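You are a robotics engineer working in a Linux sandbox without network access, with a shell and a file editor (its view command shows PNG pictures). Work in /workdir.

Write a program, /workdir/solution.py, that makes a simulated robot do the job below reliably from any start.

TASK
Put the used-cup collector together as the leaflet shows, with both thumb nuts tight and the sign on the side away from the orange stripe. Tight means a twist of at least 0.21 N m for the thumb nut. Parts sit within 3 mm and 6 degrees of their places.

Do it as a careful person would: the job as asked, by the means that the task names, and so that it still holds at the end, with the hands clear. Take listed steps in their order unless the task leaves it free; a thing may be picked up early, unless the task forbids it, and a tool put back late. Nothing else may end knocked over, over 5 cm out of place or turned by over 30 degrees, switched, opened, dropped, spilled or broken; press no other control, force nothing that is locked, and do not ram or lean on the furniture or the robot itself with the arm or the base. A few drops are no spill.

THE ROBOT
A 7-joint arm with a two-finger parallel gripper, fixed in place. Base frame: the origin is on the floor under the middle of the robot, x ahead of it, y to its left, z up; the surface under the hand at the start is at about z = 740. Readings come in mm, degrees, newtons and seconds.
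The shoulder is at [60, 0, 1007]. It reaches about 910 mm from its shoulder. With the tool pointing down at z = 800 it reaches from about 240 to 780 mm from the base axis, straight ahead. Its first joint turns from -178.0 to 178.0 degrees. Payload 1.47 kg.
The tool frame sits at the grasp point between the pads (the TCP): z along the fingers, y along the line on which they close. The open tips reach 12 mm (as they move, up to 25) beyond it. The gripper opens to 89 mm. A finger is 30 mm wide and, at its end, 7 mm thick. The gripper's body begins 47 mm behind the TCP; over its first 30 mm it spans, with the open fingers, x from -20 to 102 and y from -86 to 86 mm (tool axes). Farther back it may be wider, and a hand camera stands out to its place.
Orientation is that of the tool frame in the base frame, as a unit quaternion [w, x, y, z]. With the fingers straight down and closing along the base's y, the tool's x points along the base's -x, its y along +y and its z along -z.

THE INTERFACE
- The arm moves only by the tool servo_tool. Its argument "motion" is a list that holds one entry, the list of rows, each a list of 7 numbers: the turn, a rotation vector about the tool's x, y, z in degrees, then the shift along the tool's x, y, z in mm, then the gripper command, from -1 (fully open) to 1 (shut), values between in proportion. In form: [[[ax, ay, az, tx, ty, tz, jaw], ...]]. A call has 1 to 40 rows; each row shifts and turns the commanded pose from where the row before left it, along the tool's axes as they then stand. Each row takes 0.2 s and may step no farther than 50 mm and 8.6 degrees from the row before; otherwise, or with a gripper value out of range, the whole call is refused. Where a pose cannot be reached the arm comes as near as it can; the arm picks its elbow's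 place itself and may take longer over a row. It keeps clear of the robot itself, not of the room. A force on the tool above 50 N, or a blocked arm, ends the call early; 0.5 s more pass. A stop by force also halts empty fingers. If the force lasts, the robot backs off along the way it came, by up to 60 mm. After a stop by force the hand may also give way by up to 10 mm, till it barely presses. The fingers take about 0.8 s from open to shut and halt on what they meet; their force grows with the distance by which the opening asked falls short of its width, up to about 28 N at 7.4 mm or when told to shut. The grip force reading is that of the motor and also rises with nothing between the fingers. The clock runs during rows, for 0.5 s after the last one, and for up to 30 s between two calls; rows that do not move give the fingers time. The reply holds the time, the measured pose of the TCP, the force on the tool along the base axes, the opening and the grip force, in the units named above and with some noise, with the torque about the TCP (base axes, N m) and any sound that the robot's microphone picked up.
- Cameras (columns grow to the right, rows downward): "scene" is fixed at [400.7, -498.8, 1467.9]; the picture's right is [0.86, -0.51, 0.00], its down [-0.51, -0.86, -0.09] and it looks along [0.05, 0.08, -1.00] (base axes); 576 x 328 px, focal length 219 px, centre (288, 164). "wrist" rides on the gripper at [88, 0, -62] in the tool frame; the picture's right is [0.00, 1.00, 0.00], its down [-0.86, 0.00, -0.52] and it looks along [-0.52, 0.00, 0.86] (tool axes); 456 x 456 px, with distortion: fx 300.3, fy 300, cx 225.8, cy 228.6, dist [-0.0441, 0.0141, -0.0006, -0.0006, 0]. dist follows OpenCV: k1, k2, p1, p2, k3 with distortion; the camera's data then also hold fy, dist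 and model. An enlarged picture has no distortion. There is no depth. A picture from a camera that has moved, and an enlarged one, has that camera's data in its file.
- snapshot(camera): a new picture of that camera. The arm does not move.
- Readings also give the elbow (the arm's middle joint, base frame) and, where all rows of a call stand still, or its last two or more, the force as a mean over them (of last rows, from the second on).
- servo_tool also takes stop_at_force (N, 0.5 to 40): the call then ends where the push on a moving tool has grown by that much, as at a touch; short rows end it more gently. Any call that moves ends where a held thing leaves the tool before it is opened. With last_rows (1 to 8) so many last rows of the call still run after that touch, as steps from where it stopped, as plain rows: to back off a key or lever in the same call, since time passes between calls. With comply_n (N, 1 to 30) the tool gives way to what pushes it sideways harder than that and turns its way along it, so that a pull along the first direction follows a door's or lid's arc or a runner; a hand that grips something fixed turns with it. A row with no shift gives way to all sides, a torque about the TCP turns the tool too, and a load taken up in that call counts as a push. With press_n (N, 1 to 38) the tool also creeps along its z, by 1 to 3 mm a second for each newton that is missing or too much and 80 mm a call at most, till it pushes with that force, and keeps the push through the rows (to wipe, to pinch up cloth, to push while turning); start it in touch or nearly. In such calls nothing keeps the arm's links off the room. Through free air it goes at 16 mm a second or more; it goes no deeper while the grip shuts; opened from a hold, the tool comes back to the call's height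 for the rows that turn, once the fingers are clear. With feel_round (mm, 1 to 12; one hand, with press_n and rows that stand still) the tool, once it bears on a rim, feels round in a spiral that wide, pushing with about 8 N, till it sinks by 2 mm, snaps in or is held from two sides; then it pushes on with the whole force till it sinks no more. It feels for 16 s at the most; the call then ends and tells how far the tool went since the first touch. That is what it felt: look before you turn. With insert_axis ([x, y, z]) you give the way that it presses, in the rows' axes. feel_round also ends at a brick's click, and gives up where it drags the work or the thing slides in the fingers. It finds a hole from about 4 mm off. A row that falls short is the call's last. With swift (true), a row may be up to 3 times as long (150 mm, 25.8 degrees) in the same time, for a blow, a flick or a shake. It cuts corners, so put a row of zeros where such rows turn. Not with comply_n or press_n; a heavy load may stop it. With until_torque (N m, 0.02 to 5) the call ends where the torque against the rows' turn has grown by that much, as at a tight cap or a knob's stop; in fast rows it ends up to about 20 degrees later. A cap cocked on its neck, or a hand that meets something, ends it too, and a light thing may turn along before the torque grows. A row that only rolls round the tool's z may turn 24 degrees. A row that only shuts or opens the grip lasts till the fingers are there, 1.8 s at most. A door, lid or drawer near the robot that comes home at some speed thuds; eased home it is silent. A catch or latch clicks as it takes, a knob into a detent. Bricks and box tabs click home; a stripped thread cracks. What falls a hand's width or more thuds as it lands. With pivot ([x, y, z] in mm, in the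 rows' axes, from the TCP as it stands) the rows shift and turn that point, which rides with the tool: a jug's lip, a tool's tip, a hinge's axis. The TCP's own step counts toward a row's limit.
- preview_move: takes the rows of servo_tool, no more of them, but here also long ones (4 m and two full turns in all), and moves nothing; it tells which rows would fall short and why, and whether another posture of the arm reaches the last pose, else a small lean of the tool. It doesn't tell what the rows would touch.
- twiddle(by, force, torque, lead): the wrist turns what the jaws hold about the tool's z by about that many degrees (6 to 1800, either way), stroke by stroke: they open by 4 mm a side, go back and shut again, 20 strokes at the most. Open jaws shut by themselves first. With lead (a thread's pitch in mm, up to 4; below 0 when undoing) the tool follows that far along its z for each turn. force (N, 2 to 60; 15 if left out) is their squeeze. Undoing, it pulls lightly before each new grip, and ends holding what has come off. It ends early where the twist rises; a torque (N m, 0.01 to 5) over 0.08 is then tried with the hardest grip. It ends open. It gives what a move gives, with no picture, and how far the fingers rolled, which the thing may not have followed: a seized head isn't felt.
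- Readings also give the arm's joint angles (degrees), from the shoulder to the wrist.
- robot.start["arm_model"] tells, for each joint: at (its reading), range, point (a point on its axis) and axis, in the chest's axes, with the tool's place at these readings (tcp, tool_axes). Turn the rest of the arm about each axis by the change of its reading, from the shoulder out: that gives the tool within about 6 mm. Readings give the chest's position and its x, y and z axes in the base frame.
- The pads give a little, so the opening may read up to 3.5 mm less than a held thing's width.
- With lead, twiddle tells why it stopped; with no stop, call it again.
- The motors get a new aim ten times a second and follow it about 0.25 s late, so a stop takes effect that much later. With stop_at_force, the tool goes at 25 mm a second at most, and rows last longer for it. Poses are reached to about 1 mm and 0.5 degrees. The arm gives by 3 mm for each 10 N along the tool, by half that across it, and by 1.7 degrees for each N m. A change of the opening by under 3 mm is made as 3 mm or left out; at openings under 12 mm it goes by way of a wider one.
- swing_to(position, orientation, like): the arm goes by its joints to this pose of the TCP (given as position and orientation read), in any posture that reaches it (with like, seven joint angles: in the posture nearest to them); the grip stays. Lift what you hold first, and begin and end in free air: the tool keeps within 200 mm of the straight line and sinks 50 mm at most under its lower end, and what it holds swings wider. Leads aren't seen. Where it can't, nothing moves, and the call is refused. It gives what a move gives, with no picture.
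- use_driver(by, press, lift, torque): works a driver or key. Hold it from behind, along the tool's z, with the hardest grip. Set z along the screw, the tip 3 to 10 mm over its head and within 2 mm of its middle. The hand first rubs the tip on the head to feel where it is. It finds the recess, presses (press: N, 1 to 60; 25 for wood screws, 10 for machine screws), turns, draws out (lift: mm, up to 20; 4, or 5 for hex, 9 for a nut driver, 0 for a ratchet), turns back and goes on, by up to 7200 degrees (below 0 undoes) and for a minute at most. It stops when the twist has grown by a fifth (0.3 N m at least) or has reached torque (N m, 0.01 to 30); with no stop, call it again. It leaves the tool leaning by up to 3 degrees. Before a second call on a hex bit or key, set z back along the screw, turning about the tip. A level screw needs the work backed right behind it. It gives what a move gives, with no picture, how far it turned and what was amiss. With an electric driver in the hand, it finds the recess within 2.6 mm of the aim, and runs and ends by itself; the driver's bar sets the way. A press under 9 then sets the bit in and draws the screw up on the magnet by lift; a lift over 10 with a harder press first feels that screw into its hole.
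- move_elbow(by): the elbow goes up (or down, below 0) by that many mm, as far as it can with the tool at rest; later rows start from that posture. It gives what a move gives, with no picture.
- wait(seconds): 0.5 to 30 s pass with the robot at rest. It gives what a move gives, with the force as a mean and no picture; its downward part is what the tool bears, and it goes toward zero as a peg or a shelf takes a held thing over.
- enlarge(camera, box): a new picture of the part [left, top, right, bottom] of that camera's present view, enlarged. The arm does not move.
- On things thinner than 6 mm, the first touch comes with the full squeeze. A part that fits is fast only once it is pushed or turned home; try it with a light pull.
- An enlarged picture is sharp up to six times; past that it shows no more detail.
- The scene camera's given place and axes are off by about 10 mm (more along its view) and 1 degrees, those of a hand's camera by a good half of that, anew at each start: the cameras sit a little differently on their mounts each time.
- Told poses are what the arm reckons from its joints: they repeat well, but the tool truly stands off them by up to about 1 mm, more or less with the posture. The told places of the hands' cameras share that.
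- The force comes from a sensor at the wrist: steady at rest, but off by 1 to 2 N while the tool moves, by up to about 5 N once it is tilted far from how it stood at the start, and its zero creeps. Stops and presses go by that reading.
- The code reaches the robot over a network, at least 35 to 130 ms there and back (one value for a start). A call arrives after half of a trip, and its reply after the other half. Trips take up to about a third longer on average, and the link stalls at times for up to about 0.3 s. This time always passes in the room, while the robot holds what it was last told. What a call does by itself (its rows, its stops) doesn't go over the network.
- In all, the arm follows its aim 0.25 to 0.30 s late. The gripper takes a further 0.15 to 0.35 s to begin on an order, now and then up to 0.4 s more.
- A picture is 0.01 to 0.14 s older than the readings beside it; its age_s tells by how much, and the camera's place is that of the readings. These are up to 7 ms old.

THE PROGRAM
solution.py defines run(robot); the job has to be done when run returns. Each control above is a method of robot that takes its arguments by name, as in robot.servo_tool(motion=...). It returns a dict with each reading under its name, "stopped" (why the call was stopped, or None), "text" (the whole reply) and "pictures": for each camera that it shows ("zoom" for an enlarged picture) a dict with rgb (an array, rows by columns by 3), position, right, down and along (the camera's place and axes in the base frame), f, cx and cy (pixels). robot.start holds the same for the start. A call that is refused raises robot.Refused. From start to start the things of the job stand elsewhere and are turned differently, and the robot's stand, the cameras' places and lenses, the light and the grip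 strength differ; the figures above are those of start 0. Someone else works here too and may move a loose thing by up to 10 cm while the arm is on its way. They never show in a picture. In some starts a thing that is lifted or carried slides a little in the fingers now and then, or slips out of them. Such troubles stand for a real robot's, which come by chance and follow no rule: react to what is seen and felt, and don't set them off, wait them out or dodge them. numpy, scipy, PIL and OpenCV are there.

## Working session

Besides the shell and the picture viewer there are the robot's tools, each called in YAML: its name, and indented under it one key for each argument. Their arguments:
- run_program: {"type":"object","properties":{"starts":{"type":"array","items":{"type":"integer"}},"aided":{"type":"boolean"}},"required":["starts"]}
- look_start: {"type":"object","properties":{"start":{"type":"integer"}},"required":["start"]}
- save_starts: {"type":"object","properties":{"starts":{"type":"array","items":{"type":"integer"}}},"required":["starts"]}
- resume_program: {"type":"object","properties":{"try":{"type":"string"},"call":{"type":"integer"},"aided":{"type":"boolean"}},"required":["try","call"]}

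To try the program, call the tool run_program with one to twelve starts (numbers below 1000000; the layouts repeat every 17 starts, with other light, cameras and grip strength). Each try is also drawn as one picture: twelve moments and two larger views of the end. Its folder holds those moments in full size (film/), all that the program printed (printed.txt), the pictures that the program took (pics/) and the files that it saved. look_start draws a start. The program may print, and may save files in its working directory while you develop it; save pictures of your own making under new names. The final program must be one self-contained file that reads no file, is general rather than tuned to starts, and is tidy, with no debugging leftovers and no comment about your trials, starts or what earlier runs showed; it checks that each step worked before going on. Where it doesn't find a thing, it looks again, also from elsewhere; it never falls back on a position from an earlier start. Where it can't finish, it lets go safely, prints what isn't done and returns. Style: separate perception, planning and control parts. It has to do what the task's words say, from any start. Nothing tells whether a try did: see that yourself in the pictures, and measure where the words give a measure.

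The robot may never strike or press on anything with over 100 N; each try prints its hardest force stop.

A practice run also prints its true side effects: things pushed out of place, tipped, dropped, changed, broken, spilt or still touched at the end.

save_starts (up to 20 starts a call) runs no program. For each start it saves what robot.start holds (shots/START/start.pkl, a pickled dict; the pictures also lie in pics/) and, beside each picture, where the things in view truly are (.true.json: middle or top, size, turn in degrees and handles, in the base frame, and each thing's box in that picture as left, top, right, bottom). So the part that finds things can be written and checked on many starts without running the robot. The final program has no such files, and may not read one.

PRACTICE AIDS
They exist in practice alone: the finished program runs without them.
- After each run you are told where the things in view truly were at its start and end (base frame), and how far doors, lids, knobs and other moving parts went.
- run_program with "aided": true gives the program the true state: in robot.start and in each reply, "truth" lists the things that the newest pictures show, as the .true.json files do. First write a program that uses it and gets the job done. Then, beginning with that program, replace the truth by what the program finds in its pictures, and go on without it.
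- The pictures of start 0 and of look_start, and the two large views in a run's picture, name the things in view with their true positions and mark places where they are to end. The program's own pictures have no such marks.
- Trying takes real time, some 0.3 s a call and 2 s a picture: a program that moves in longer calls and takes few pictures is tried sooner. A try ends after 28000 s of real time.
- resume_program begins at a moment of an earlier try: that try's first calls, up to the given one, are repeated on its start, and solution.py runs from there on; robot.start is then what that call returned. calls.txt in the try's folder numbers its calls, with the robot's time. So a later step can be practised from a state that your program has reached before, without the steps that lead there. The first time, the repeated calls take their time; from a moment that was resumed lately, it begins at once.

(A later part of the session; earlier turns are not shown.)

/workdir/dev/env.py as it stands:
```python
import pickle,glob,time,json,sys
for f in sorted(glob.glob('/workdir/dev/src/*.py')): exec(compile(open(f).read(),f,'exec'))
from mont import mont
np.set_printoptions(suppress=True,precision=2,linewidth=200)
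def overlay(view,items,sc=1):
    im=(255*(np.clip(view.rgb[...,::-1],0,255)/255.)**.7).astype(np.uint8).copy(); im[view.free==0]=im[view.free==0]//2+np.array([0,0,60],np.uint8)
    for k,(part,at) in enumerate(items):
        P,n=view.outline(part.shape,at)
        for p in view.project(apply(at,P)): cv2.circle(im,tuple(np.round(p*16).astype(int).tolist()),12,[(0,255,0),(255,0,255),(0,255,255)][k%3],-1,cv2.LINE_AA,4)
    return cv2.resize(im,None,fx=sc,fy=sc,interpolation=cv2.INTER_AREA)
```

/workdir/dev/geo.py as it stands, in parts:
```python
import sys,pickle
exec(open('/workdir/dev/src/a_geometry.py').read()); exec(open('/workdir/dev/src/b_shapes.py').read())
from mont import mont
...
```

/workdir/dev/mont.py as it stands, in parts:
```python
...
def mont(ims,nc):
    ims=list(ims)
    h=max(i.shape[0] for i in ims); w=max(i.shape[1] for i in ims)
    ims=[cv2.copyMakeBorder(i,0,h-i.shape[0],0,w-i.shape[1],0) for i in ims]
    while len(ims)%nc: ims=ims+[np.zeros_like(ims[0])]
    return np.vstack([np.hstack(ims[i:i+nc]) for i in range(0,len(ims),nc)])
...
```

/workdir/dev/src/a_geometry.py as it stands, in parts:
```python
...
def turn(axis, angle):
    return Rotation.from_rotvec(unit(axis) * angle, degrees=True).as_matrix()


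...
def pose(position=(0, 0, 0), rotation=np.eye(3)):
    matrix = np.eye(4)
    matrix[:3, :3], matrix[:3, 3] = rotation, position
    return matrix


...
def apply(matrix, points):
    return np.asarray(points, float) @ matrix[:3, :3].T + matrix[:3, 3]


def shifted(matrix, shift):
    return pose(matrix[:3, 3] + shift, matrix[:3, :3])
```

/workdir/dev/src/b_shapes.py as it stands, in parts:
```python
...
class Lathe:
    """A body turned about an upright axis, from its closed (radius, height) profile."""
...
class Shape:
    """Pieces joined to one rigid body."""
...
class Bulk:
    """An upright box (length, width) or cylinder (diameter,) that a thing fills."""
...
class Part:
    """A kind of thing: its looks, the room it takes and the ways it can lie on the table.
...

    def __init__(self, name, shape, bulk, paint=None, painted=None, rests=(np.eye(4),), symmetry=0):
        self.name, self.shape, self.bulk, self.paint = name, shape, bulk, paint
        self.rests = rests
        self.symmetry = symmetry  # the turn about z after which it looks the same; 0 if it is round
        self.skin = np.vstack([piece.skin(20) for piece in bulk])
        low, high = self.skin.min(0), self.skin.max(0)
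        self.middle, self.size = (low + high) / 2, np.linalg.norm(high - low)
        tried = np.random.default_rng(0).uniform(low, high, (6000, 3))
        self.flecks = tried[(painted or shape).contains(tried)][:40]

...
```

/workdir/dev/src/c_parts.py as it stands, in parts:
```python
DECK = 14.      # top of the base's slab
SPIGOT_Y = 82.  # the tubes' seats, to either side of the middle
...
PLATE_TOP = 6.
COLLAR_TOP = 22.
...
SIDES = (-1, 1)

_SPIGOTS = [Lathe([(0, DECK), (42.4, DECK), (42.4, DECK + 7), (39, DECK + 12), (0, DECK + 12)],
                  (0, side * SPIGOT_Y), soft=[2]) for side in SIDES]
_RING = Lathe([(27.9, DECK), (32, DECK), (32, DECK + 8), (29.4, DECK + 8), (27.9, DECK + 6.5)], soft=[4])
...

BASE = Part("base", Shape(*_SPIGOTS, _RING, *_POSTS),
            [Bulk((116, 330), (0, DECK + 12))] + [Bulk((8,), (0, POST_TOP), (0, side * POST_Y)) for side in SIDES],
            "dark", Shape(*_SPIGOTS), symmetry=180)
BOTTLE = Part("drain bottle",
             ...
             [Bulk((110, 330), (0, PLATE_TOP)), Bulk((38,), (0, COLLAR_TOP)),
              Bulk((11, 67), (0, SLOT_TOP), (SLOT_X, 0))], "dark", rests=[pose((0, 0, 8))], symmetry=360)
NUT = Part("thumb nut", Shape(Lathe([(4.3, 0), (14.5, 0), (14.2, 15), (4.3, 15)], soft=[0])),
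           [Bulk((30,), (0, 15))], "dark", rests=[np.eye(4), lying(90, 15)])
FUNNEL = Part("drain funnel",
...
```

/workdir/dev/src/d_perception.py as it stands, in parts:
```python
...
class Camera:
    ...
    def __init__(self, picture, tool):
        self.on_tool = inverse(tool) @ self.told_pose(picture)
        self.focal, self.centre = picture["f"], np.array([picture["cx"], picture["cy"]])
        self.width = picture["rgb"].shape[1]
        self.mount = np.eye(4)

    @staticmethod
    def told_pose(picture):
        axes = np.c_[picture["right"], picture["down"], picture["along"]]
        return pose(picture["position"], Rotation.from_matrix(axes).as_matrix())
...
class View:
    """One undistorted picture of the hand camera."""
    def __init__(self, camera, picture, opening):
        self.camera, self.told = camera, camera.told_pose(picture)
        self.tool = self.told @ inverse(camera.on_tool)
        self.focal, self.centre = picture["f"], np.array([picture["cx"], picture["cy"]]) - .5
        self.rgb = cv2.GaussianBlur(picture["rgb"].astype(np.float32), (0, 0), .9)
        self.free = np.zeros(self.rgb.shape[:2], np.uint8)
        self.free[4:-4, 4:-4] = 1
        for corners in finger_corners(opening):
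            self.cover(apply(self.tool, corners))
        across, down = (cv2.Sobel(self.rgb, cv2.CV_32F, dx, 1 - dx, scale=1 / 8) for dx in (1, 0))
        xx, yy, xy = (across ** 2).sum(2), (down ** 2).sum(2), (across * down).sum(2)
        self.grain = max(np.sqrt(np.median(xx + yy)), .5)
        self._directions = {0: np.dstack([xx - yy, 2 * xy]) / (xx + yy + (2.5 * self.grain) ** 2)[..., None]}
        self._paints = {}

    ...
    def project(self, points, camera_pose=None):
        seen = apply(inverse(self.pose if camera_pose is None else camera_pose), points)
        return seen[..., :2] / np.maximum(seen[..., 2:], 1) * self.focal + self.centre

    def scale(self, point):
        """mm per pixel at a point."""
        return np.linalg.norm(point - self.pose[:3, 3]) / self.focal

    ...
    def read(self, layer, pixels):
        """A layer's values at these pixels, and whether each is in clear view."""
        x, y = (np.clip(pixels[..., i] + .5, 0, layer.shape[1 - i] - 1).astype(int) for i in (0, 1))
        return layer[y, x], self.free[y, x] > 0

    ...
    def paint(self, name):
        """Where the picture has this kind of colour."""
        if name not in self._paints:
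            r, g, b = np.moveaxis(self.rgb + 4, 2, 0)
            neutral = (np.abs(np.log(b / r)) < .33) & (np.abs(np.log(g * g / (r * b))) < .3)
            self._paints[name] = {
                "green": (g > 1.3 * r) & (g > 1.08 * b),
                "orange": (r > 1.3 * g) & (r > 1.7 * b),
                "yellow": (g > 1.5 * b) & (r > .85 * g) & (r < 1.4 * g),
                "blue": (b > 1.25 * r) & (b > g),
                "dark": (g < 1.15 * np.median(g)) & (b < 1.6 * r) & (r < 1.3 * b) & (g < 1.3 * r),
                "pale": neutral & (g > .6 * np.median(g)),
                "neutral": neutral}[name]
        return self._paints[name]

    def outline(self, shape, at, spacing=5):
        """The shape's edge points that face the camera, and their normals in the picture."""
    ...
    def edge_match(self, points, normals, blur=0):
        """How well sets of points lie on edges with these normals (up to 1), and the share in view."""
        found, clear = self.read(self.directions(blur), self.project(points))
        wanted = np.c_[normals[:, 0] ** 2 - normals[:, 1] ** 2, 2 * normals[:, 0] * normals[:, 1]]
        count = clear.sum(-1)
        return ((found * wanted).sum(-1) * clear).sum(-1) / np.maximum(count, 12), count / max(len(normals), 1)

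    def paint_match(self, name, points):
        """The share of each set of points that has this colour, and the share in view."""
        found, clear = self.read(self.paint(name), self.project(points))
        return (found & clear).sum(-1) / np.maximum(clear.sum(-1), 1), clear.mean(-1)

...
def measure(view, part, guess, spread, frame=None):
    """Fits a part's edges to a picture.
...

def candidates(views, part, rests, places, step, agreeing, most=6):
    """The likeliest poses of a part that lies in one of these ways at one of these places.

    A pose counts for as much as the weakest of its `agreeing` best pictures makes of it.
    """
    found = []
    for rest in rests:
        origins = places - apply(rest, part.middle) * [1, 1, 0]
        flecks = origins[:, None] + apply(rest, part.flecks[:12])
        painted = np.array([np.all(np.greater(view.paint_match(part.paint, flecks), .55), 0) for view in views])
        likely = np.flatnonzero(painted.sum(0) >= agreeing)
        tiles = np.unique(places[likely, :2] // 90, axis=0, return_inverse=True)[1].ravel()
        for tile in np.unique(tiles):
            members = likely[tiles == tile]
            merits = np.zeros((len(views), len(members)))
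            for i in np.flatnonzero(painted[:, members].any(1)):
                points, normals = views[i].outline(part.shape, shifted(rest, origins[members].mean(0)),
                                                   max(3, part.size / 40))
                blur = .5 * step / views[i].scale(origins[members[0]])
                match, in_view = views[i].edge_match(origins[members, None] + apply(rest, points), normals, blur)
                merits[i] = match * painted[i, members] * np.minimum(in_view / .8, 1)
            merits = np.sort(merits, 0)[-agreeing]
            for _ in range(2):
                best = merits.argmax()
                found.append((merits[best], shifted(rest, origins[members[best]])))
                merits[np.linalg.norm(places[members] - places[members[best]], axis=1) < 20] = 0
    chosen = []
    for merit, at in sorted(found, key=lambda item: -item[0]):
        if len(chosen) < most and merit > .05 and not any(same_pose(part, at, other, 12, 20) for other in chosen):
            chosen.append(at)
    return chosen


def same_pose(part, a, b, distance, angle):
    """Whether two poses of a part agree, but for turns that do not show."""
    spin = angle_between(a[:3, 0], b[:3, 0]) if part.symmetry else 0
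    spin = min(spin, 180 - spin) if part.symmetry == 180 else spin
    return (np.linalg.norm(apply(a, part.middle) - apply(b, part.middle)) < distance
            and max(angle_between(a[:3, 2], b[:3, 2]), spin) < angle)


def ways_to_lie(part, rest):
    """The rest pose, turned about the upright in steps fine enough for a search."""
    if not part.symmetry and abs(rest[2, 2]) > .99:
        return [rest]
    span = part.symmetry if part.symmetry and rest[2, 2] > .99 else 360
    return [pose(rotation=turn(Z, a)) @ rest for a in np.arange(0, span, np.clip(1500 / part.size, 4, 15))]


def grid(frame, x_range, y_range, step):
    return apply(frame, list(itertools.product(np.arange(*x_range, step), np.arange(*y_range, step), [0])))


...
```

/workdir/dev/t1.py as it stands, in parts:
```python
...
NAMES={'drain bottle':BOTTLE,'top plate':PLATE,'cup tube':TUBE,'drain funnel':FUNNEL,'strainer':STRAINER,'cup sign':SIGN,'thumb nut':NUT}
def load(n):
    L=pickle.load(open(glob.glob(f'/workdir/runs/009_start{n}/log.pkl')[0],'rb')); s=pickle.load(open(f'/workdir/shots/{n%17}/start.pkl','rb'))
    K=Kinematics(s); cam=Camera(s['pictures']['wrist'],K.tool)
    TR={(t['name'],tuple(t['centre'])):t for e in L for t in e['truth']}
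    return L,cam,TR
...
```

View /workdir/dev/m1.png

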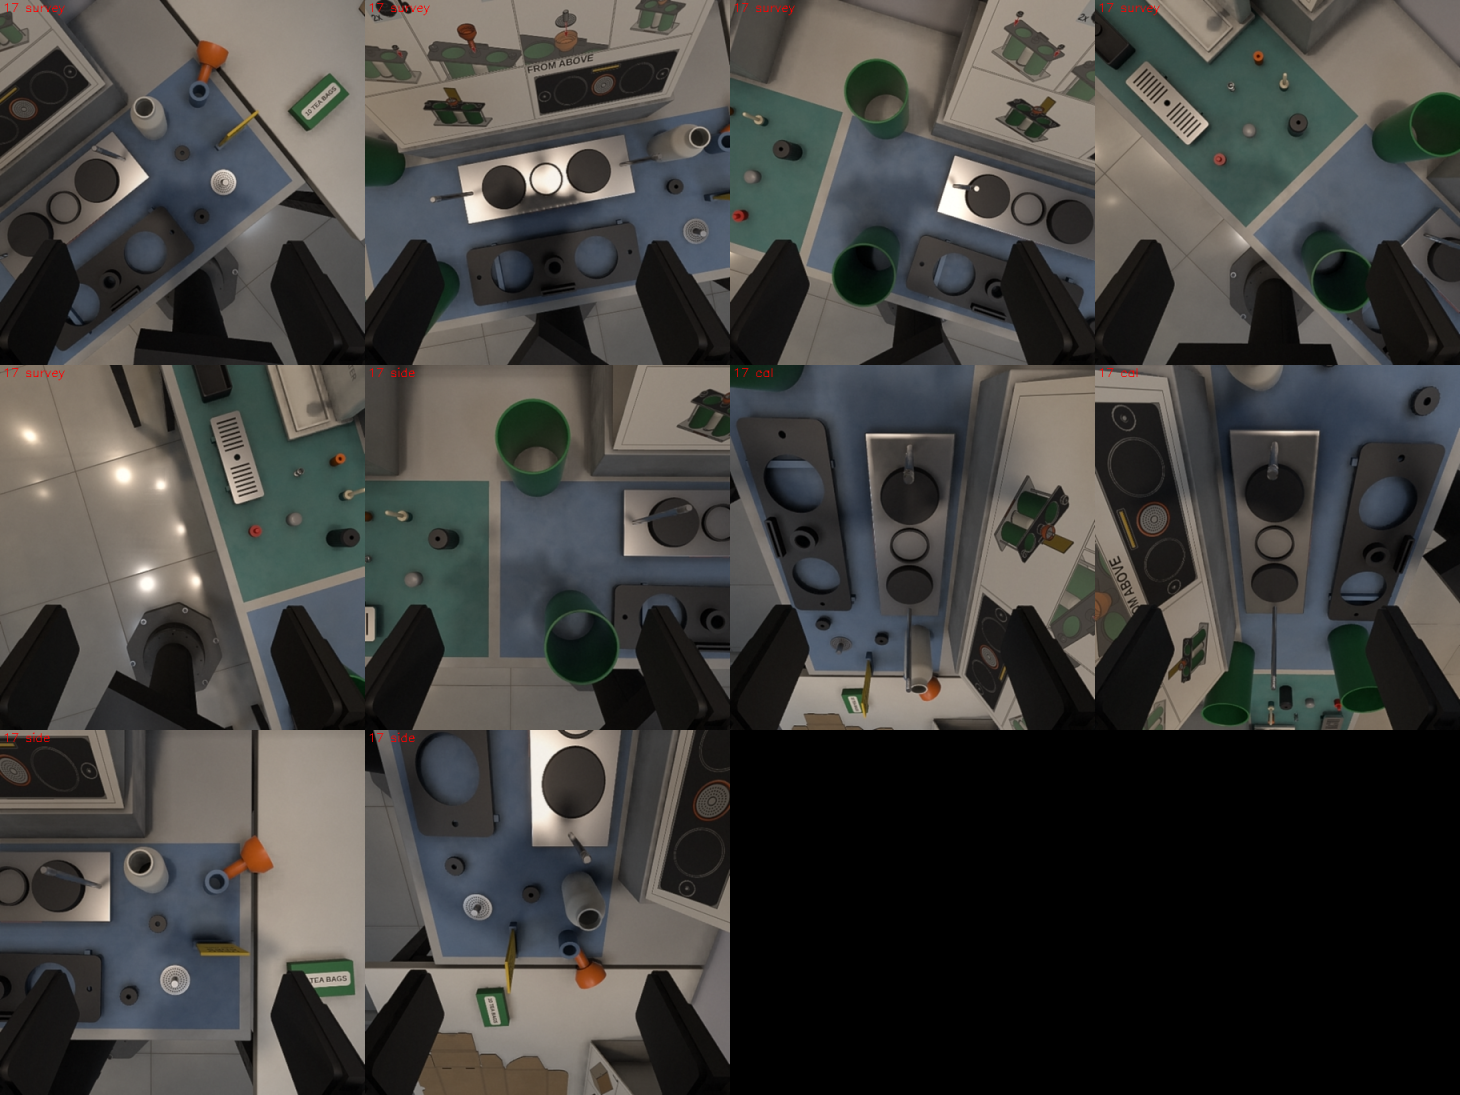

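```bash
cd /workdir/dev; cat > t2.py <<'E'
from t1 import *
# colour statistics of true parts
for n in (17,19,21,22,25,26,29,33):
    L,cam,TR=load(n); cam.mount,base=pickle.load(open(f'cal{n}.pkl','rb')); views=[View(cam,e['pic'],88.9) for e in L]
    print(n,'median',np.median(views[7].rgb,(0,1)))
    items=[(BASE,base)]
    for t in TR.values():
        if t['name'] in NAMES and t['tilt']<3:
            p=NAMES[t['name']]; items.append((p,pose([*t['centre'][:2],t['foot_top_z'][0]],turn(Z,t['yaw']+90))))
    for p,at in items:
        out=[]
        for v in views[5:]:
            c,cl=v.read(v.rgb,v.project(apply(at,p.flecks)))
            if cl.mean()>.9: out.append('%s/%d %.2f'%(np.median(c,0).astype(int),np.median(v.rgb[...,1]),v.paint_match(p.paint,apply(at,p.flecks))[0]))
        print('   ',p.name,*out[:4],sep=' | ')
E
python t2.py
```

```text
17 median [57.18 59.96 61.73]
    | base | [35 33 32]/69 1.00 | [27 25 24]/59 1.00
    | drain bottle | [75 71 66]/69 1.00 | [124 118 110]/83 0.78 | [64 62 58]/74 0.95
    | top plate | [42 41 42]/69 1.00 | [35 34 33]/59 1.00
    | cup tube | [23 40 33]/75 0.78
    | cup tube | [36 55 45]/75 0.60 | [20 44 26]/59 0.78
    | strainer | [65 65 68]/69 1.00 | [154 147 144]/83 1.00 | [122 119 119]/74 1.00
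    | sign | [81 68 30]/69 0.95 | [82 68 29]/83 1.00 | [75 61 27]/74 0.95
    | thumb nut | [25 29 32]/69 1.00 | [65 60 56]/83 1.00 | [36 34 34]/74 1.00
    | thumb nut | [28 28 31]/69 1.00 | [58 57 57]/59 1.00 | [53 50 48]/83 1.00 | [55 53 54]/74 1.00
19 median [68.28 81.05 90.86]
    | base | [31 32 35]/83 1.00 | [49 51 52]/81 1.00 | [30 31 33]/63 1.00
    | drain bottle | [74 79 82]/83 0.93 | [82 86 86]/81 1.00 | [138 145 147]/98 0.78 | [64 69 72]/87 0.93
    | top plate | [45 50 57]/83 1.00 | [35 39 43]/81 1.00 | [32 34 37]/63 0.97
    | cup tube | [23 46 42]/80 0.68 | [17 45 31]/63 0.97
    | cup tube | [29 49 39]/80 0.88 | [19 50 33]/63 0.70
    | drain funnel | [31 33 35]/83 0.03 | [103  53  22]/98 0.93 | [94 46 26]/87 0.90
    | strainer | [58 65 72]/83 0.93 | [142 147 150]/81 1.00 | [ 99 104 110]/63 1.00 | [246 246 246]/98 1.00
    | sign | [82 77 38]/83 0.88 | [80 74 36]/98 1.00 | [80 73 38]/87 0.93
    | thumb nut | [24 30 37]/83 0.82 | [56 60 65]/98 1.00 | [55 59 67]/87 0.95
    | thumb nut | [27 32 36]/83 0.75 | [67 69 71]/98 1.00 | [43 47 48]/87 0.97
21 median [74.79 82.92 92.21]
    | base | [41 41 44]/85 1.00 | [57 55 56]/82 1.00 | [34 34 36]/75 1.00
    | drain bottle | [88 90 91]/85 0.97 | [157 158 156]/103 0.62 | [82 83 85]/100 0.97
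    | top plate | [52 54 58]/85 1.00 | [49 48 50]/82 0.97 | [42 41 42]/75 1.00
    | cup tube | [18 36 33]/87 0.65 | [20 49 31]/75 0.92
    | cup tube | [26 41 43]/87 0.28 | [22 48 32]/75 0.80
    | drain funnel | [37 37 38]/85 0.00 | [111  57  28]/103 0.95 | [104  59  31]/100 0.93
    | strainer | [76 77 83]/85 1.00 | [113 113 117]/103 1.00 | [ 93  97 103]/100 1.00
    | sign | [104  92  46]/85 0.82 | [96 85 39]/103 0.97 | [102  90  45]/100 0.88
    | thumb nut | [40 42 48]/85 0.95 | [58 60 64]/75 1.00 | [61 62 64]/103 1.00 | [72 74 77]/100 1.00
    | thumb nut | [44 47 49]/85 0.97 | [66 68 71]/103 1.00 | [64 65 68]/100 1.00
22 median [52.83 57.59 62.49]
    | base | [28 28 28]/64 1.00 | [32 31 31]/57 1.00
    | drain bottle | [71 71 70]/64 1.00 | [90 88 89]/94 0.80 | [59 60 59]/71 0.97
    | top plate | [39 41 43]/64 1.00 | [34 33 34]/57 1.00
    | cup tube | [11 24 24]/79 0.47
    | cup tube | [32 50 46]/79 0.55 | [19 44 27]/57 0.79
    | strainer | [28 28 27]/64 0.90 | [82 82 84]/94 1.00 | [110 108 105]/71 1.00
    | sign | [73 63 29]/64 0.72 | [79 68 30]/94 1.00 | [68 57 26]/71 0.90
    | thumb nut | [99 95 88]/64 0.00 | [61 62 63]/94 1.00 | [47 47 48]/71 1.00
    | thumb nut | [51 52 55]/94 1.00 | [48 50 53]/71 0.95
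25 median [58.8  69.45 73.56]
    | base | [42 44 45]/81 1.00 | [30 31 33]/69 1.00
    | drain bottle | [91 95 97]/81 1.00 | [131 136 132]/99 0.93 | [119 125 125]/104 1.00
    | cup tube | [18 44 32]/84 0.88
    | cup tube | [48 74 69]/84 0.47 | [22 51 35]/69 0.60
    | drain funnel | [57 36 26]/81 0.72 | [119  58  33]/99 1.00 | [91 47 23]/104 0.93
    | strainer | [76 83 92]/81 0.97 | [166 181 189]/99 1.00 | [142 150 154]/104 1.00
    | sign | [98 88 47]/81 0.78 | [90 82 39]/99 0.97 | [102  92  47]/104 0.90
    | thumb nut | [42 47 50]/81 1.00 | [63 65 64]/99 1.00 | [70 74 77]/104 1.00
    | thumb nut | [45 48 50]/69 0.95 | [50 52 53]/99 1.00 | [71 75 77]/104 1.00
26 median [ 90.1  104.02 119.92]
    | base | [41 43 46]/90 1.00 | [61 62 64]/104 1.00 | [36 37 38]/86 1.00
    | drain bottle | [86 91 95]/90 0.95 | [164 166 164]/120 0.65 | [86 90 93]/104 0.95
    | cup tube | [29 55 50]/88 0.62 | [23 56 37]/86 0.93
    | cup tube | [36 70 58]/88 0.80 | [22 62 39]/86 0.82
    | drain funnel | [33 35 37]/90 0.00 | [136  68  25]/120 0.93 | [98 50 22]/104 1.00
    | strainer | [ 88  94 103]/90 1.00 | [141 146 150]/86 1.00 | [202 203 202]/120 1.00 | [209 207 204]/104 1.00
    | sign | [101  92  47]/90 0.68 | [111 101  48]/120 0.95 | [103  92  46]/104 0.82
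    | thumb nut | [53 56 60]/86 0.93 | [66 69 72]/120 1.00 | [72 76 82]/104 1.00
    | thumb nut | [38 42 48]/90 0.97 | [73 75 79]/120 1.00 | [71 76 80]/104 1.00
29 median [46.44 66.87 84.58]
    | base | [26 36 45]/84 0.07 | [27 36 45]/66 0.45
    | drain bottle | [62 78 96]/84 0.07 | [ 96 121 147]/101 0.15 | [61 79 95]/92 0.00
    | cup tube | [19 43 53]/101 0.07 | [13 47 39]/66 0.68
    | cup tube | [34 69 73]/101 0.23 | [17 53 41]/66 0.72
    | strainer | [58 78 99]/84 0.00 | [ 94 119 143]/66 0.00 | [155 187 215]/101 0.60 | [164 199 226]/92 0.68
    | sign | [74 83 51]/84 0.47 | [70 76 42]/101 0.88 | [70 77 47]/92 0.62
    | thumb nut | [49 65 80]/101 0.55 | [42 55 72]/92 0.45
    | thumb nut | [ 99 123 143]/84 0.12 | [33 44 54]/101 0.68 | [29 38 48]/92 0.35
33 median [67.59 82.   95.27]
    | base | [27 29 33]/66 1.00 | [55 60 65]/81 0.97 | [28 32 34]/59 1.00
    | drain bottle | [73 81 87]/66 1.00 | [ 85  95 101]/81 1.00 | [ 99 106 107]/94 0.57 | [55 60 63]/83 0.93
    | top plate | [28 32 35]/66 1.00 | [42 46 52]/81 1.00
    | cup tube | [15 38 35]/88 0.50
    | cup tube | [27 43 53]/88 0.07 | [14 40 31]/59 0.78
    | drain funnel | [58 40 28]/66 0.62 | [97 52 39]/94 0.74 | [62 39 27]/83 0.80
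    | strainer | [54 60 65]/66 0.82 | [ 95 104 111]/94 1.00 | [68 74 78]/83 0.97
    | sign | [75 73 40]/66 0.80 | [78 73 35]/94 0.88 | [75 71 39]/83 0.72
    | thumb nut | [27 33 39]/66 0.68 | [50 57 63]/81 0.88 | [61 67 72]/94 1.00 | [52 56 59]/83 0.97
    | thumb nut | [46 51 56]/94 1.00 | [47 50 55]/83 0.93
```

```bash
cd /workdir/dev; cat > t3.py <<'E'
from t1 import *
for n in (17,19,21,22,25,26,29,33):
    L,cam,TR=load(n); cam.mount,base=pickle.load(open(f'cal{n}.pkl','rb')); views=[View(cam,e['pic'],88.9) for e in L]
    out=[]
    for v in views[::2]:
        m=np.zeros((456,456),np.uint8); m[400:440,10:50]=1; m[400:440,410:450]=1
        c=v.rgb[m>0].mean(0); out.append('%s %d'%(c/c[1],c[1]))
    sp=[]
    for v in views:
        c,cl=v.read(v.rgb,v.project(apply(base,BASE.flecks)))
        if cl.mean()>.9: c=np.median(c,0); sp.append('%s %.2f'%(c/c[1],c[1]/np.median(v.rgb[...,1])))
    print(n,*out); print('   spigot',*sp)
E
python t3.py
```

```text
17 [1.07 1.   0.96] 15 [1.09 1.   0.94] 19 [1.08 1.   0.89] 18 [1.1 1.  0.9] 16 [1.09 1.   0.95] 21
   spigot [1.09 1.   0.93] 0.46 [1.1  1.   0.91] 0.62 [1.06 1.   0.96] 0.48 [1.07 1.   0.97] 0.48 [1.08 1.   0.98] 0.43
19 [0.91 1.   1.12] 32 [0.93 1.   1.09] 33 [0.93 1.   1.06] 22 [0.96 1.   1.01] 43 [0.94 1.   1.03] 28 [0.95 1.   1.06] 37
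   spigot [0.97 1.   1.04] 0.53 [0.96 1.   1.08] 0.40 [0.97 1.   1.03] 0.63 [0.96 1.   1.06] 0.49
21 [1.   1.   1.05] 21 [1.01 1.   1.03] 24 [1.01 1.   0.99] 18 [1.01 1.   0.99] 21 [0.98 1.   1.06] 21 [1.02 1.   1.01] 22
   spigot [1.03 1.   1.  ] 0.61 [1.   1.   1.01] 0.52 [1.01 1.   1.06] 0.49 [1.04 1.   1.01] 0.68 [1.01 1.   1.06] 0.46
22 [0.97 1.   1.05] 28 [0.99 1.   1.04] 26 [0.95 1.   1.09] 28 [1.03 1.   0.96] 27 [1.01 1.   0.99] 38
   spigot [1.01 1.   0.97] 0.55 [1.   1.   1.02] 0.44 [1.02 1.   1.  ] 0.55
25 [0.94 1.   1.02] 19 [0.95 1.   1.01] 16 [0.94 1.   0.99] 11 [0.94 1.   1.  ] 14 [0.96 1.   1.01] 18
   spigot [0.99 1.   0.98] 0.47 [1.01 1.   0.97] 0.63 [0.98 1.   1.05] 0.55 [0.95 1.   1.02] 0.54 [0.96 1.   1.07] 0.45
26 [0.96 1.   1.07] 20 [0.97 1.   1.06] 22 [1.   1.   0.99] 15 [0.98 1.   1.01] 14 [0.95 1.   1.06] 19 [0.98 1.   1.02] 15
   spigot [1.   1.   1.03] 0.54 [1.   1.   1.05] 0.54 [0.95 1.   1.08] 0.48 [0.99 1.   1.03] 0.60 [0.97 1.   1.04] 0.43
29 [0.72 1.   1.29] 31 [0.72 1.   1.27] 28 [0.72 1.   1.27] 29 [0.73 1.   1.21] 24 [0.75 1.   1.22] 33
   spigot [0.76 1.   1.23] 0.54 [0.74 1.   1.26] 0.43 [0.74 1.   1.23] 0.55
33 [0.92 1.   1.06] 14 [0.9  1.   1.08] 14 [0.88 1.   1.07] 13 [0.89 1.   1.03] 13 [0.93 1.   1.03] 11 [0.92 1.   1.04] 14
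   spigot [0.91 1.   1.08] 0.60 [0.89 1.   1.08] 0.49 [0.92 1.   1.12] 0.44 [0.92 1.   1.08] 0.73 [0.89 1.   1.07] 0.54
```

```bash
cd /workdir/dev; python - <<'E'
import re
p='src/d_perception.py'; s=open(p).read()
s=s.replace('''        self.mount = np.eye(4)

''','''        self.mount = np.eye(4)
        cast = picture["rgb"][-56:-16, np.r_[10:50, -50:-10]].mean((0, 1))  # the black fingers fill these corners
        self.balance = (cast.mean() / cast).clip(.6, 1.6).astype(np.float32)

''',1)
s=s.replace('''cv2.GaussianBlur(picture["rgb"].astype(np.float32), (0, 0), .9)''','''cv2.GaussianBlur(picture["rgb"] * camera.balance, (0, 0), .9)''')
s=s.replace('''            neutral = (np.abs(np.log(b / r)) < .33) & (np.abs(np.log(g * g / (r * b))) < .3)
            self._paints[name] = {
                "green": (g > 1.3 * r) & (g > 1.08 * b),
                "orange": (r > 1.3 * g) & (r > 1.7 * b),
                "yellow": (g > 1.5 * b) & (r > .85 * g) & (r < 1.4 * g),
                "blue": (b > 1.25 * r) & (b > g),
                "dark": (g < 1.15 * np.median(g)) & (b < 1.6 * r) & (r < 1.3 * b) & (g < 1.3 * r),
                "pale": neutral & (g > .6 * np.median(g)),
                "neutral": neutral}[name]''','''            neutral = (np.abs(np.log(b / r) - .05) < .25) & (np.abs(np.log(g * g / (r * b))) < .25)
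            self._paints[name] = {
                "green": (g > 1.25 * r) & (g > .98 * b),
                "orange": (r > 1.35 * g) & (r > 1.7 * b),
                "yellow": (g > 1.4 * b) & (r > .9 * g) & (r < 1.4 * g),
                "blue": (b > 1.25 * r) & (b > g),
                "dark": neutral & (g < .9 * np.median(g)),
                "pale": neutral & (g > .6 * np.median(g)),
                "neutral": neutral}[name]''')
a=s.index('def candidates('); b=s.index('def same_pose')
s=s[:a]+'''def candidates(views, part, rests, places, step, agreeing, most=6):
    """The likeliest poses of a part that lies in one of these ways at one of these places.

    A pose counts for as much as the weakest of its `agreeing` best pictures makes of it.
    """
    anchor = part.middle
    if part.landmark:
        landmark, anchor = part.landmark
        near = candidates(views, landmark, part.rests[:1], places, step, agreeing, 10)
        places = np.vstack([places[:0]] + [grid(pose([*at[:2, 3], places[0, 2]]), (-4, 5), (-4, 5), 4) for at in near])
    found = []
    for rest in rests:
        origins = places - apply(rest, anchor) * [1, 1, 0]
        flecks = origins[:, None] + apply(rest, part.flecks[:12])
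        painted = np.array([np.all(np.greater(view.paint_match(part.paint, flecks), .55), 0) for view in views])
        likely = np.flatnonzero(painted.sum(0) >= agreeing)
        tiles = np.unique(places[likely, :2] // 90, axis=0, return_inverse=True)[1].ravel()
        for tile in np.unique(tiles):
            members = likely[tiles == tile]
            merits = np.zeros((len(views), len(members)))
            for i in np.flatnonzero(painted[:, members].any(1)):
                points, normals = views[i].outline(part.shape, shifted(rest, origins[members].mean(0)),
                                                   max(3, part.size / 40))
                blur = .5 * step / views[i].scale(origins[members[0]])
                match, in_view = views[i].edge_match(origins[members, None] + apply(rest, points), normals, blur)
                merits[i] = match * painted[i, members] * np.minimum(in_view / .8, 1)
            merits = np.sort(merits, 0)[-agreeing]
            for _ in range(2):
                best = merits.argmax()
                found.append((merits[best], shifted(rest, origins[members[best]])))
                merits[np.linalg.norm(places[members] - places[members[best]], axis=1) < 20] = 0
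    chosen = []
    for merit, at in sorted(found, key=lambda item: -item[0]):
        if len(chosen) < most and merit > .05 and not any(same_pose(part, at, other, 12, 20) for other in chosen):
            chosen.append(at)
    return chosen


'''+s[b:]
open(p,'w').write(s)
p='src/b_shapes.py'; s=open(p).read()
s=s.replace('''rests=(np.eye(4),), symmetry=0):''','''rests=(np.eye(4),), symmetry=0, landmark=None):''')
s=s.replace('''        self.skin = np.vstack(''','''        self.landmark = landmark  # a round piece of it that is quick to find, and where that sits
        self.skin = np.vstack(''')
open(p,'w').write(s)
p='src/c_parts.py'; s=open(p).read()
s=s.replace('''_SPIGOTS = [Lathe([(0, DECK), (42.4, DECK), (42.4, DECK + 7), (39, DECK + 12), (0, DECK + 12)],
                  (0, side * SPIGOT_Y), soft=[2]) for side in SIDES]''','''_SPIGOT = [(0, DECK), (42.4, DECK), (42.4, DECK + 7), (39, DECK + 12), (0, DECK + 12)]
_SPIGOTS = [Lathe(_SPIGOT, (0, side * SPIGOT_Y), soft=[2]) for side in SIDES]''')
s=s.replace('''BASE = Part("base"''','''SPIGOT = Part("spigot", Shape(Lathe(_SPIGOT, soft=[2])), [Bulk((85,), (DECK, DECK + 12))], "dark")
COLLAR = Part("collar", Shape(_COLLAR), [Bulk((38,), (PLATE_TOP, COLLAR_TOP))], "dark")
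BASE = Part("base"''')
s=s.replace('''"dark", Shape(*_SPIGOTS), symmetry=180)''','''"dark", Shape(*_SPIGOTS), symmetry=360, landmark=(SPIGOT, (0, SPIGOT_Y, 0)))''')
s=s.replace('''"dark", rests=[pose((0, 0, 8))], symmetry=360)''','''"dark", rests=[pose((0, 0, 9))], symmetry=360,
             landmark=(COLLAR, (0, 0, 0)))''')
s=s.replace('''[Bulk((30,), (0, 15))], "dark"''','''[Bulk((30,), (0, 15))], "neutral"''')
open(p,'w').write(s)
E
cat > t4.py <<'E'
from t1 import *
for n in (17,19,21,22,25,26,29,33):
    L,cam,TR=load(n); views=[View(cam,e['pic'],88.9) for e in L]; t0=time.time()
    b=[t for t in TR.values() if t['name']=='cup collector base'][0]
    places=grid(pose((0,0,740)),(-300,900),(-900,900),8); places=places[(np.hypot(places[:,0]-60,places[:,1])>250)&(np.hypot(places[:,0]-60,places[:,1])<750)]
    print(n,cam.balance,b['centre'][:2])
    for k,v in enumerate(views[:5]):
        t0=time.time(); C=candidates([v],BASE,ways_to_lie(BASE,np.eye(4)),places,8,1,2); t1=time.time()
        res=[measure(v,BASE,c,[8,8,4,.7,.7,3]) for c in C]
        print('   ',k,[(s.at[:2,3].round().tolist(),round(float(s.edges),2),round(float(s.in_view),2)) for s in res],round(t1-t0,1),round(time.time()-t1,1))
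E
python t4.py
```

```text
17 [1.04 1.01 0.96] [325.0, -396.0]
    0 [([428.0, -583.0], 0.42, 0.77), ([429.0, -585.0], 0.44, 0.79)] 2.1 0.2
    1 [([140.0, -610.0], 0.32, 0.85), ([325.0, -613.0], 0.36, 0.93)] 1.2 0.2
    2 [([325.0, -511.0], 0.37, 0.67), ([186.0, -434.0], 0.38, 0.6)] 1.2 0.2
    3 [([458.0, -324.0], 0.36, 0.63), ([457.0, -335.0], 0.36, 0.57)] 0.7 0.2
    4 [([296.0, -14.0], 0.22, 0.85), ([306.0, -4.0], 0.24, 0.87)] 0.9 0.2
19 [1.03 1.   0.97] [660.0, -50.0]
    0 [([293.0, -341.0], 0.17, 0.76), ([176.0, -336.0], 0.14, 0.86)] 1.4 0.3
    1 [([462.0, -271.0], 0.14, 0.94), ([371.0, -336.0], 0.16, 0.86)] 1.3 0.3
    2 [([657.0, -42.0], 0.82, 0.87), ([657.0, -42.0], 0.82, 0.87)] 1.3 0.2
    3 [([655.0, -44.0], 0.79, 1.0), ([655.0, -44.0], 0.79, 1.0)] 1.6 0.3
    4 [([711.0, 92.0], 0.29, 0.85), ([712.0, 92.0], 0.29, 0.87)] 1.1 0.2
21 [1.02 1.01 0.97] [396.0, -396.0]
    0 [([404.0, -391.0], 0.81, 0.83), ([348.0, -529.0], 0.3, 0.9)] 1.8 0.2
    1 [([398.0, -390.0], 0.85, 1.0), ([398.0, -390.0], 0.85, 1.0)] 2.4 0.3
    2 [([394.0, -393.0], 0.85, 0.94), ([394.0, -393.0], 0.86, 0.94)] 2.1 0.2
    3 [([524.0, -334.0], 0.25, 0.64), ([450.0, -81.0], 0.19, 0.9)] 1.1 0.2
    4 [([490.0, 36.0], 0.22, 0.86), ([716.0, 254.0], 0.18, 0.94)] 0.9 0.2
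22 [1.04 1.03 0.94] [460.0, -50.0]
    0 [([251.0, -402.0], 0.23, 0.92), ([249.0, -416.0], 0.25, 0.95)] 1.3 0.2
    1 [([385.0, -131.0], 0.39, 0.58), ([391.0, -170.0], 0.26, 0.68)] 1.4 0.2
    2 [([458.0, -43.0], 0.41, 0.84), ([603.0, -114.0], 0.3, 0.95)] 1.6 0.2
    3 [([456.0, -47.0], 0.85, 1.0), ([456.0, -47.0], 0.85, 1.0)] 1.7 0.2
    4 [([455.0, -51.0], 0.84, 0.47), ([373.0, 23.0], 0.25, 0.89)] 1.0 0.2
25 [1.16 0.98 0.9 ] [325.0, -396.0]
    0 [([422.0, -591.0], 0.35, 0.74), ([421.0, -590.0], 0.35, 0.74)] 1.5 0.2
    1 [([325.0, -619.0], 0.29, 0.92), ([334.0, -610.0], 0.31, 0.93)] 1.1 0.2
    2 [([326.0, -512.0], 0.36, 0.7), ([240.0, -380.0], 0.43, 0.59)] 1.2 0.2
    3 [([381.0, -69.0], 0.23, 0.78), ([380.0, -68.0], 0.23, 0.78)] 0.5 0.2
    4 [([318.0, 126.0], 0.15, 0.82), ([216.0, 82.0], 0.15, 0.82)] 0.7 0.2
26 [1.01 1.01 0.98] [431.0, -361.0]
    0 [([311.0, -360.0], 0.41, 0.81), ([372.0, -496.0], 0.34, 0.86)] 1.1 0.2
    1 [([430.0, -358.0], 0.87, 0.94), ([430.0, -358.0], 0.87, 0.94)] 1.6 0.2
    2 [([430.0, -360.0], 0.91, 0.91), ([430.0, -360.0], 0.91, 0.91)] 1.4 0.2
    3 [([568.0, -300.0], 0.32, 0.86), ([568.0, -281.0], 0.34, 0.88)] 1.1 0.2
    4 [([320.0, 50.0], 0.17, 0.77), ([754.0, 297.0], 0.19, 0.85)] 0.9 0.2
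29 [1.07 1.01 0.93] [460.0, -50.0]
    0 [] 0.0 0.0
    1 [([508.0, -187.0], 0.33, 0.62), ([557.0, -228.0], 0.21, 0.61)] 0.2 0.2
    2 [([461.0, -47.0], 0.76, 0.71), ([461.0, -47.0], 0.76, 0.71)] 0.5 0.3
    3 [([457.0, -50.0], 0.67, 1.0), ([638.0, -283.0], 0.26, 0.85)] 0.2 0.2
    4 [([457.0, -50.0], 0.84, 0.48), ([537.0, 11.0], 0.26, 0.9)] 0.3 0.2
33 [1.05 1.04 0.92] [431.0, -431.0]
    0 [([362.0, -562.0], 0.26, 0.87), ([376.0, -573.0], 0.3, 0.83)] 1.5 0.2
    1 [([434.0, -434.0], 0.85, 1.0), ([434.0, -434.0], 0.85, 1.0)] 1.6 0.2
    2 [([433.0, -432.0], 0.9, 0.94), ([433.0, -432.0], 0.89, 0.94)] 1.6 0.2
    3 [([255.0, 75.0], 0.22, 0.86), ([396.0, 83.0], 0.19, 0.75)] 1.0 0.2
    4 [([755.0, 230.0], 0.22, 0.87), ([738.0, 218.0], 0.18, 0.86)] 1.1 0.2
```

```bash
cd /workdir/dev; sed -i "s/K=Kinematics(s); cam=Camera(s\['pictures'\]\['wrist'\],K.tool)/K=Kinematics(s); cam=Camera({**s['pictures']['wrist'],'rgb':L[0]['pic']['rgb']},K.tool)/" t1.py; cat > t5.py <<'E'
from t1 import *
ims=[]
for n in (17,25,22):
    L,cam,TR=load(n); views=[View(cam,e['pic'],88.9) for e in L]; t0=time.time()
    places=grid(pose((0,0,740)),(-300,900),(-900,900),8); places=places[(np.hypot(places[:,0]-60,places[:,1])>250)&(np.hypot(places[:,0]-60,places[:,1])<750)]
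    v=views[1 if n!=22 else 2]
    C=candidates([v],SPIGOT,SPIGOT.rests,places,8,1,10)
    print(cam.balance,[c[:2,3] for c in C])
    ims+=[overlay(v,[(SPIGOT,c) for c in C]),np.repeat(v.paint('dark')[...,None],3,2).astype(np.uint8)*255]
cv2.imwrite('m1.png',mont(ims[::2]+ims[1::2],3))
E
python t5.py
```

```text
[0.94 1.01 1.06] [array([ 268., -452.]), array([ 388., -340.]), array([ 276., -668.]), array([ 404., -540.]), array([ 292., -652.]), array([ 380., -564.]), array([ 348., -596.]), array([ 324., -620.]), array([ 372., -324.]), array([ 388., -364.])]
[1.05 0.99 0.97] [array([ 268., -460.]), array([ 388., -340.]), array([ 276., -668.]), array([ 404., -548.]), array([ 292., -652.]), array([ 380., -572.]), array([ 340., -196.]), array([ 364., -340.]), array([ 612., -500.]), array([ 388., -364.])]
[1.04 1.01 0.95] [array([ 460., -124.]), array([316.,   4.]), array([604., -28.]), array([ 604., -204.]), array([ 436., -116.]), array([ 604., -172.]), array([ 460., -164.]), array([ 444., -172.]), array([604., -52.]), array([604., -92.])]
```

View /workdir/dev/m1.png

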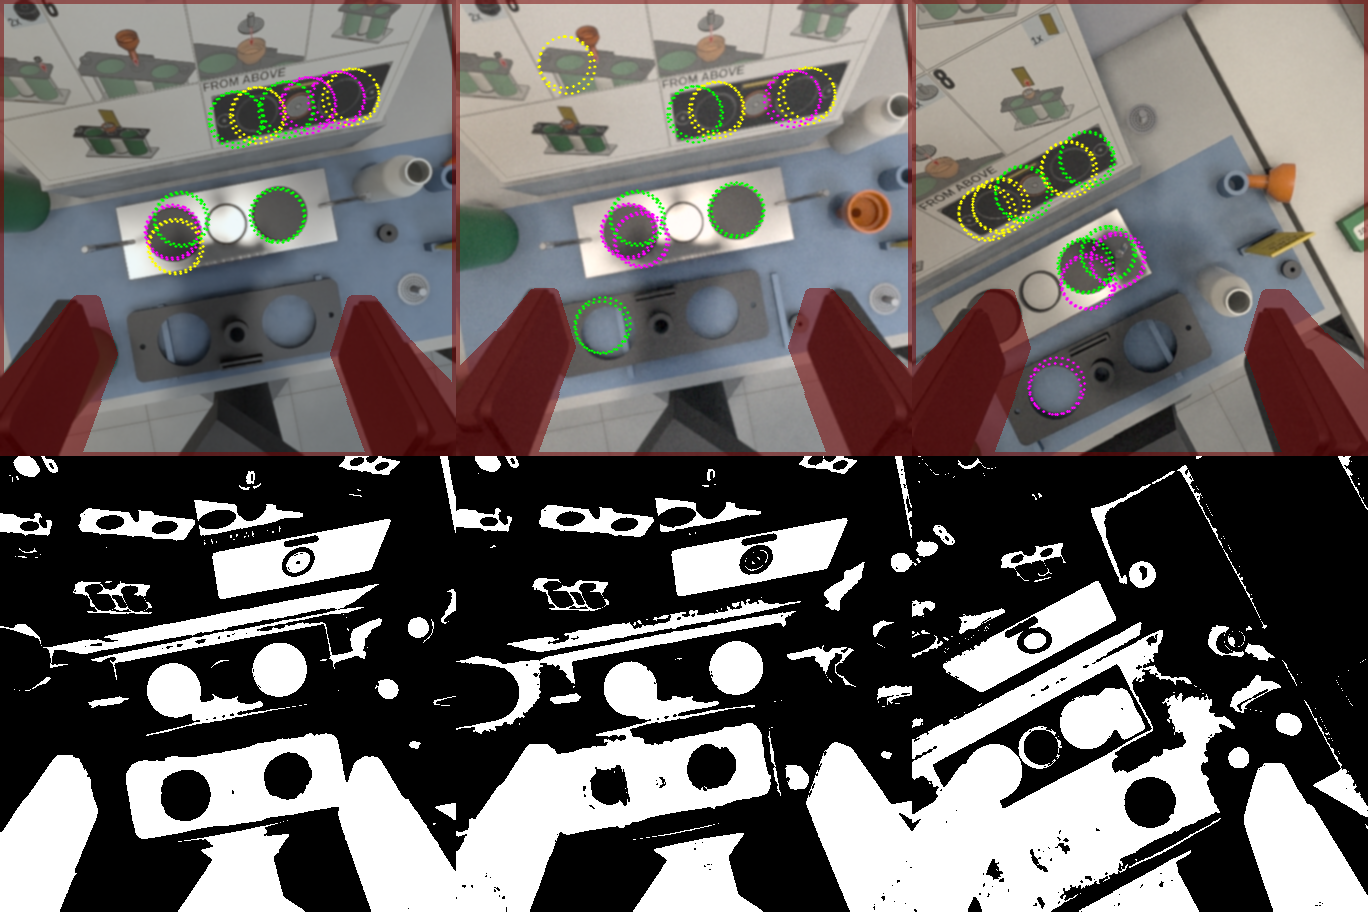

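```bash
cd /workdir/dev; python t4.py | awk '{print substr($0,1,110)}' | grep -E "^[0-9]|0\.[6-9][0-9]?, [01]"
```

```text
17 [0.94 1.01 1.06] [325.0, -396.0]
    0 [([327.0, -398.0], 0.85, 0.94), ([327.0, -398.0], 0.86, 0.94)] 2.5 0.3
    1 [([326.0, -397.0], 0.83, 1.0), ([326.0, -397.0], 0.83, 1.0)] 3.1 0.3
    2 [([324.0, -397.0], 0.91, 0.9), ([324.0, -397.0], 0.9, 0.91)] 1.8 0.2
19 [1.12 1.01 0.89] [660.0, -50.0]
    2 [([657.0, -42.0], 0.82, 0.87), ([657.0, -42.0], 0.82, 0.87)] 2.0 0.2
    3 [([655.0, -44.0], 0.79, 1.0), ([655.0, -44.0], 0.79, 1.0)] 1.3 0.3
21 [1.02 1.02 0.97] [396.0, -396.0]
    0 [([404.0, -391.0], 0.81, 0.83), ([348.0, -529.0], 0.31, 0.9)] 1.9 0.2
    1 [([398.0, -390.0], 0.85, 1.0), ([398.0, -390.0], 0.85, 1.0)] 2.3 0.3
    2 [([394.0, -393.0], 0.85, 0.94), ([394.0, -393.0], 0.86, 0.94)] 1.9 0.2
22 [1.04 1.01 0.95] [460.0, -50.0]
    3 [([456.0, -47.0], 0.85, 1.0), ([456.0, -47.0], 0.85, 1.0)] 2.0 0.3
    4 [([455.0, -51.0], 0.84, 0.47), ([373.0, 23.0], 0.25, 0.89)] 1.1 0.2
25 [1.05 0.99 0.97] [325.0, -396.0]
    0 [([325.0, -400.0], 0.82, 0.92), ([325.0, -400.0], 0.82, 0.92)] 2.3 0.3
    1 [([325.0, -399.0], 0.81, 1.0), ([326.0, -399.0], 0.81, 1.0)] 1.9 0.3
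    2 [([324.0, -398.0], 0.88, 0.92), ([324.0, -399.0], 0.88, 0.92)] 1.9 0.2
26 [1.05 1.01 0.95] [431.0, -361.0]
    1 [([430.0, -358.0], 0.87, 0.94), ([430.0, -358.0], 0.87, 0.94)] 1.8 0.2
    2 [([430.0, -360.0], 0.91, 0.91), ([430.0, -360.0], 0.91, 0.91)] 1.6 0.2
29 [1.41 1.   0.77] [460.0, -50.0]
    2 [([461.0, -47.0], 0.76, 0.71), ([602.0, -119.0], 0.29, 0.91)] 2.0 0.3
    3 [([459.0, -48.0], 0.86, 1.0), ([459.0, -48.0], 0.86, 1.0)] 1.8 0.3
    4 [([457.0, -50.0], 0.84, 0.48), ([457.0, -50.0], 0.83, 0.48)] 1.2 0.2
33 [1.08 0.99 0.94] [431.0, -431.0]
    1 [([434.0, -434.0], 0.85, 1.0), ([434.0, -434.0], 0.85, 1.0)] 1.8 0.3
    2 [([433.0, -432.0], 0.9, 0.94), ([433.0, -432.0], 0.89, 0.94)] 1.9 0.3
```

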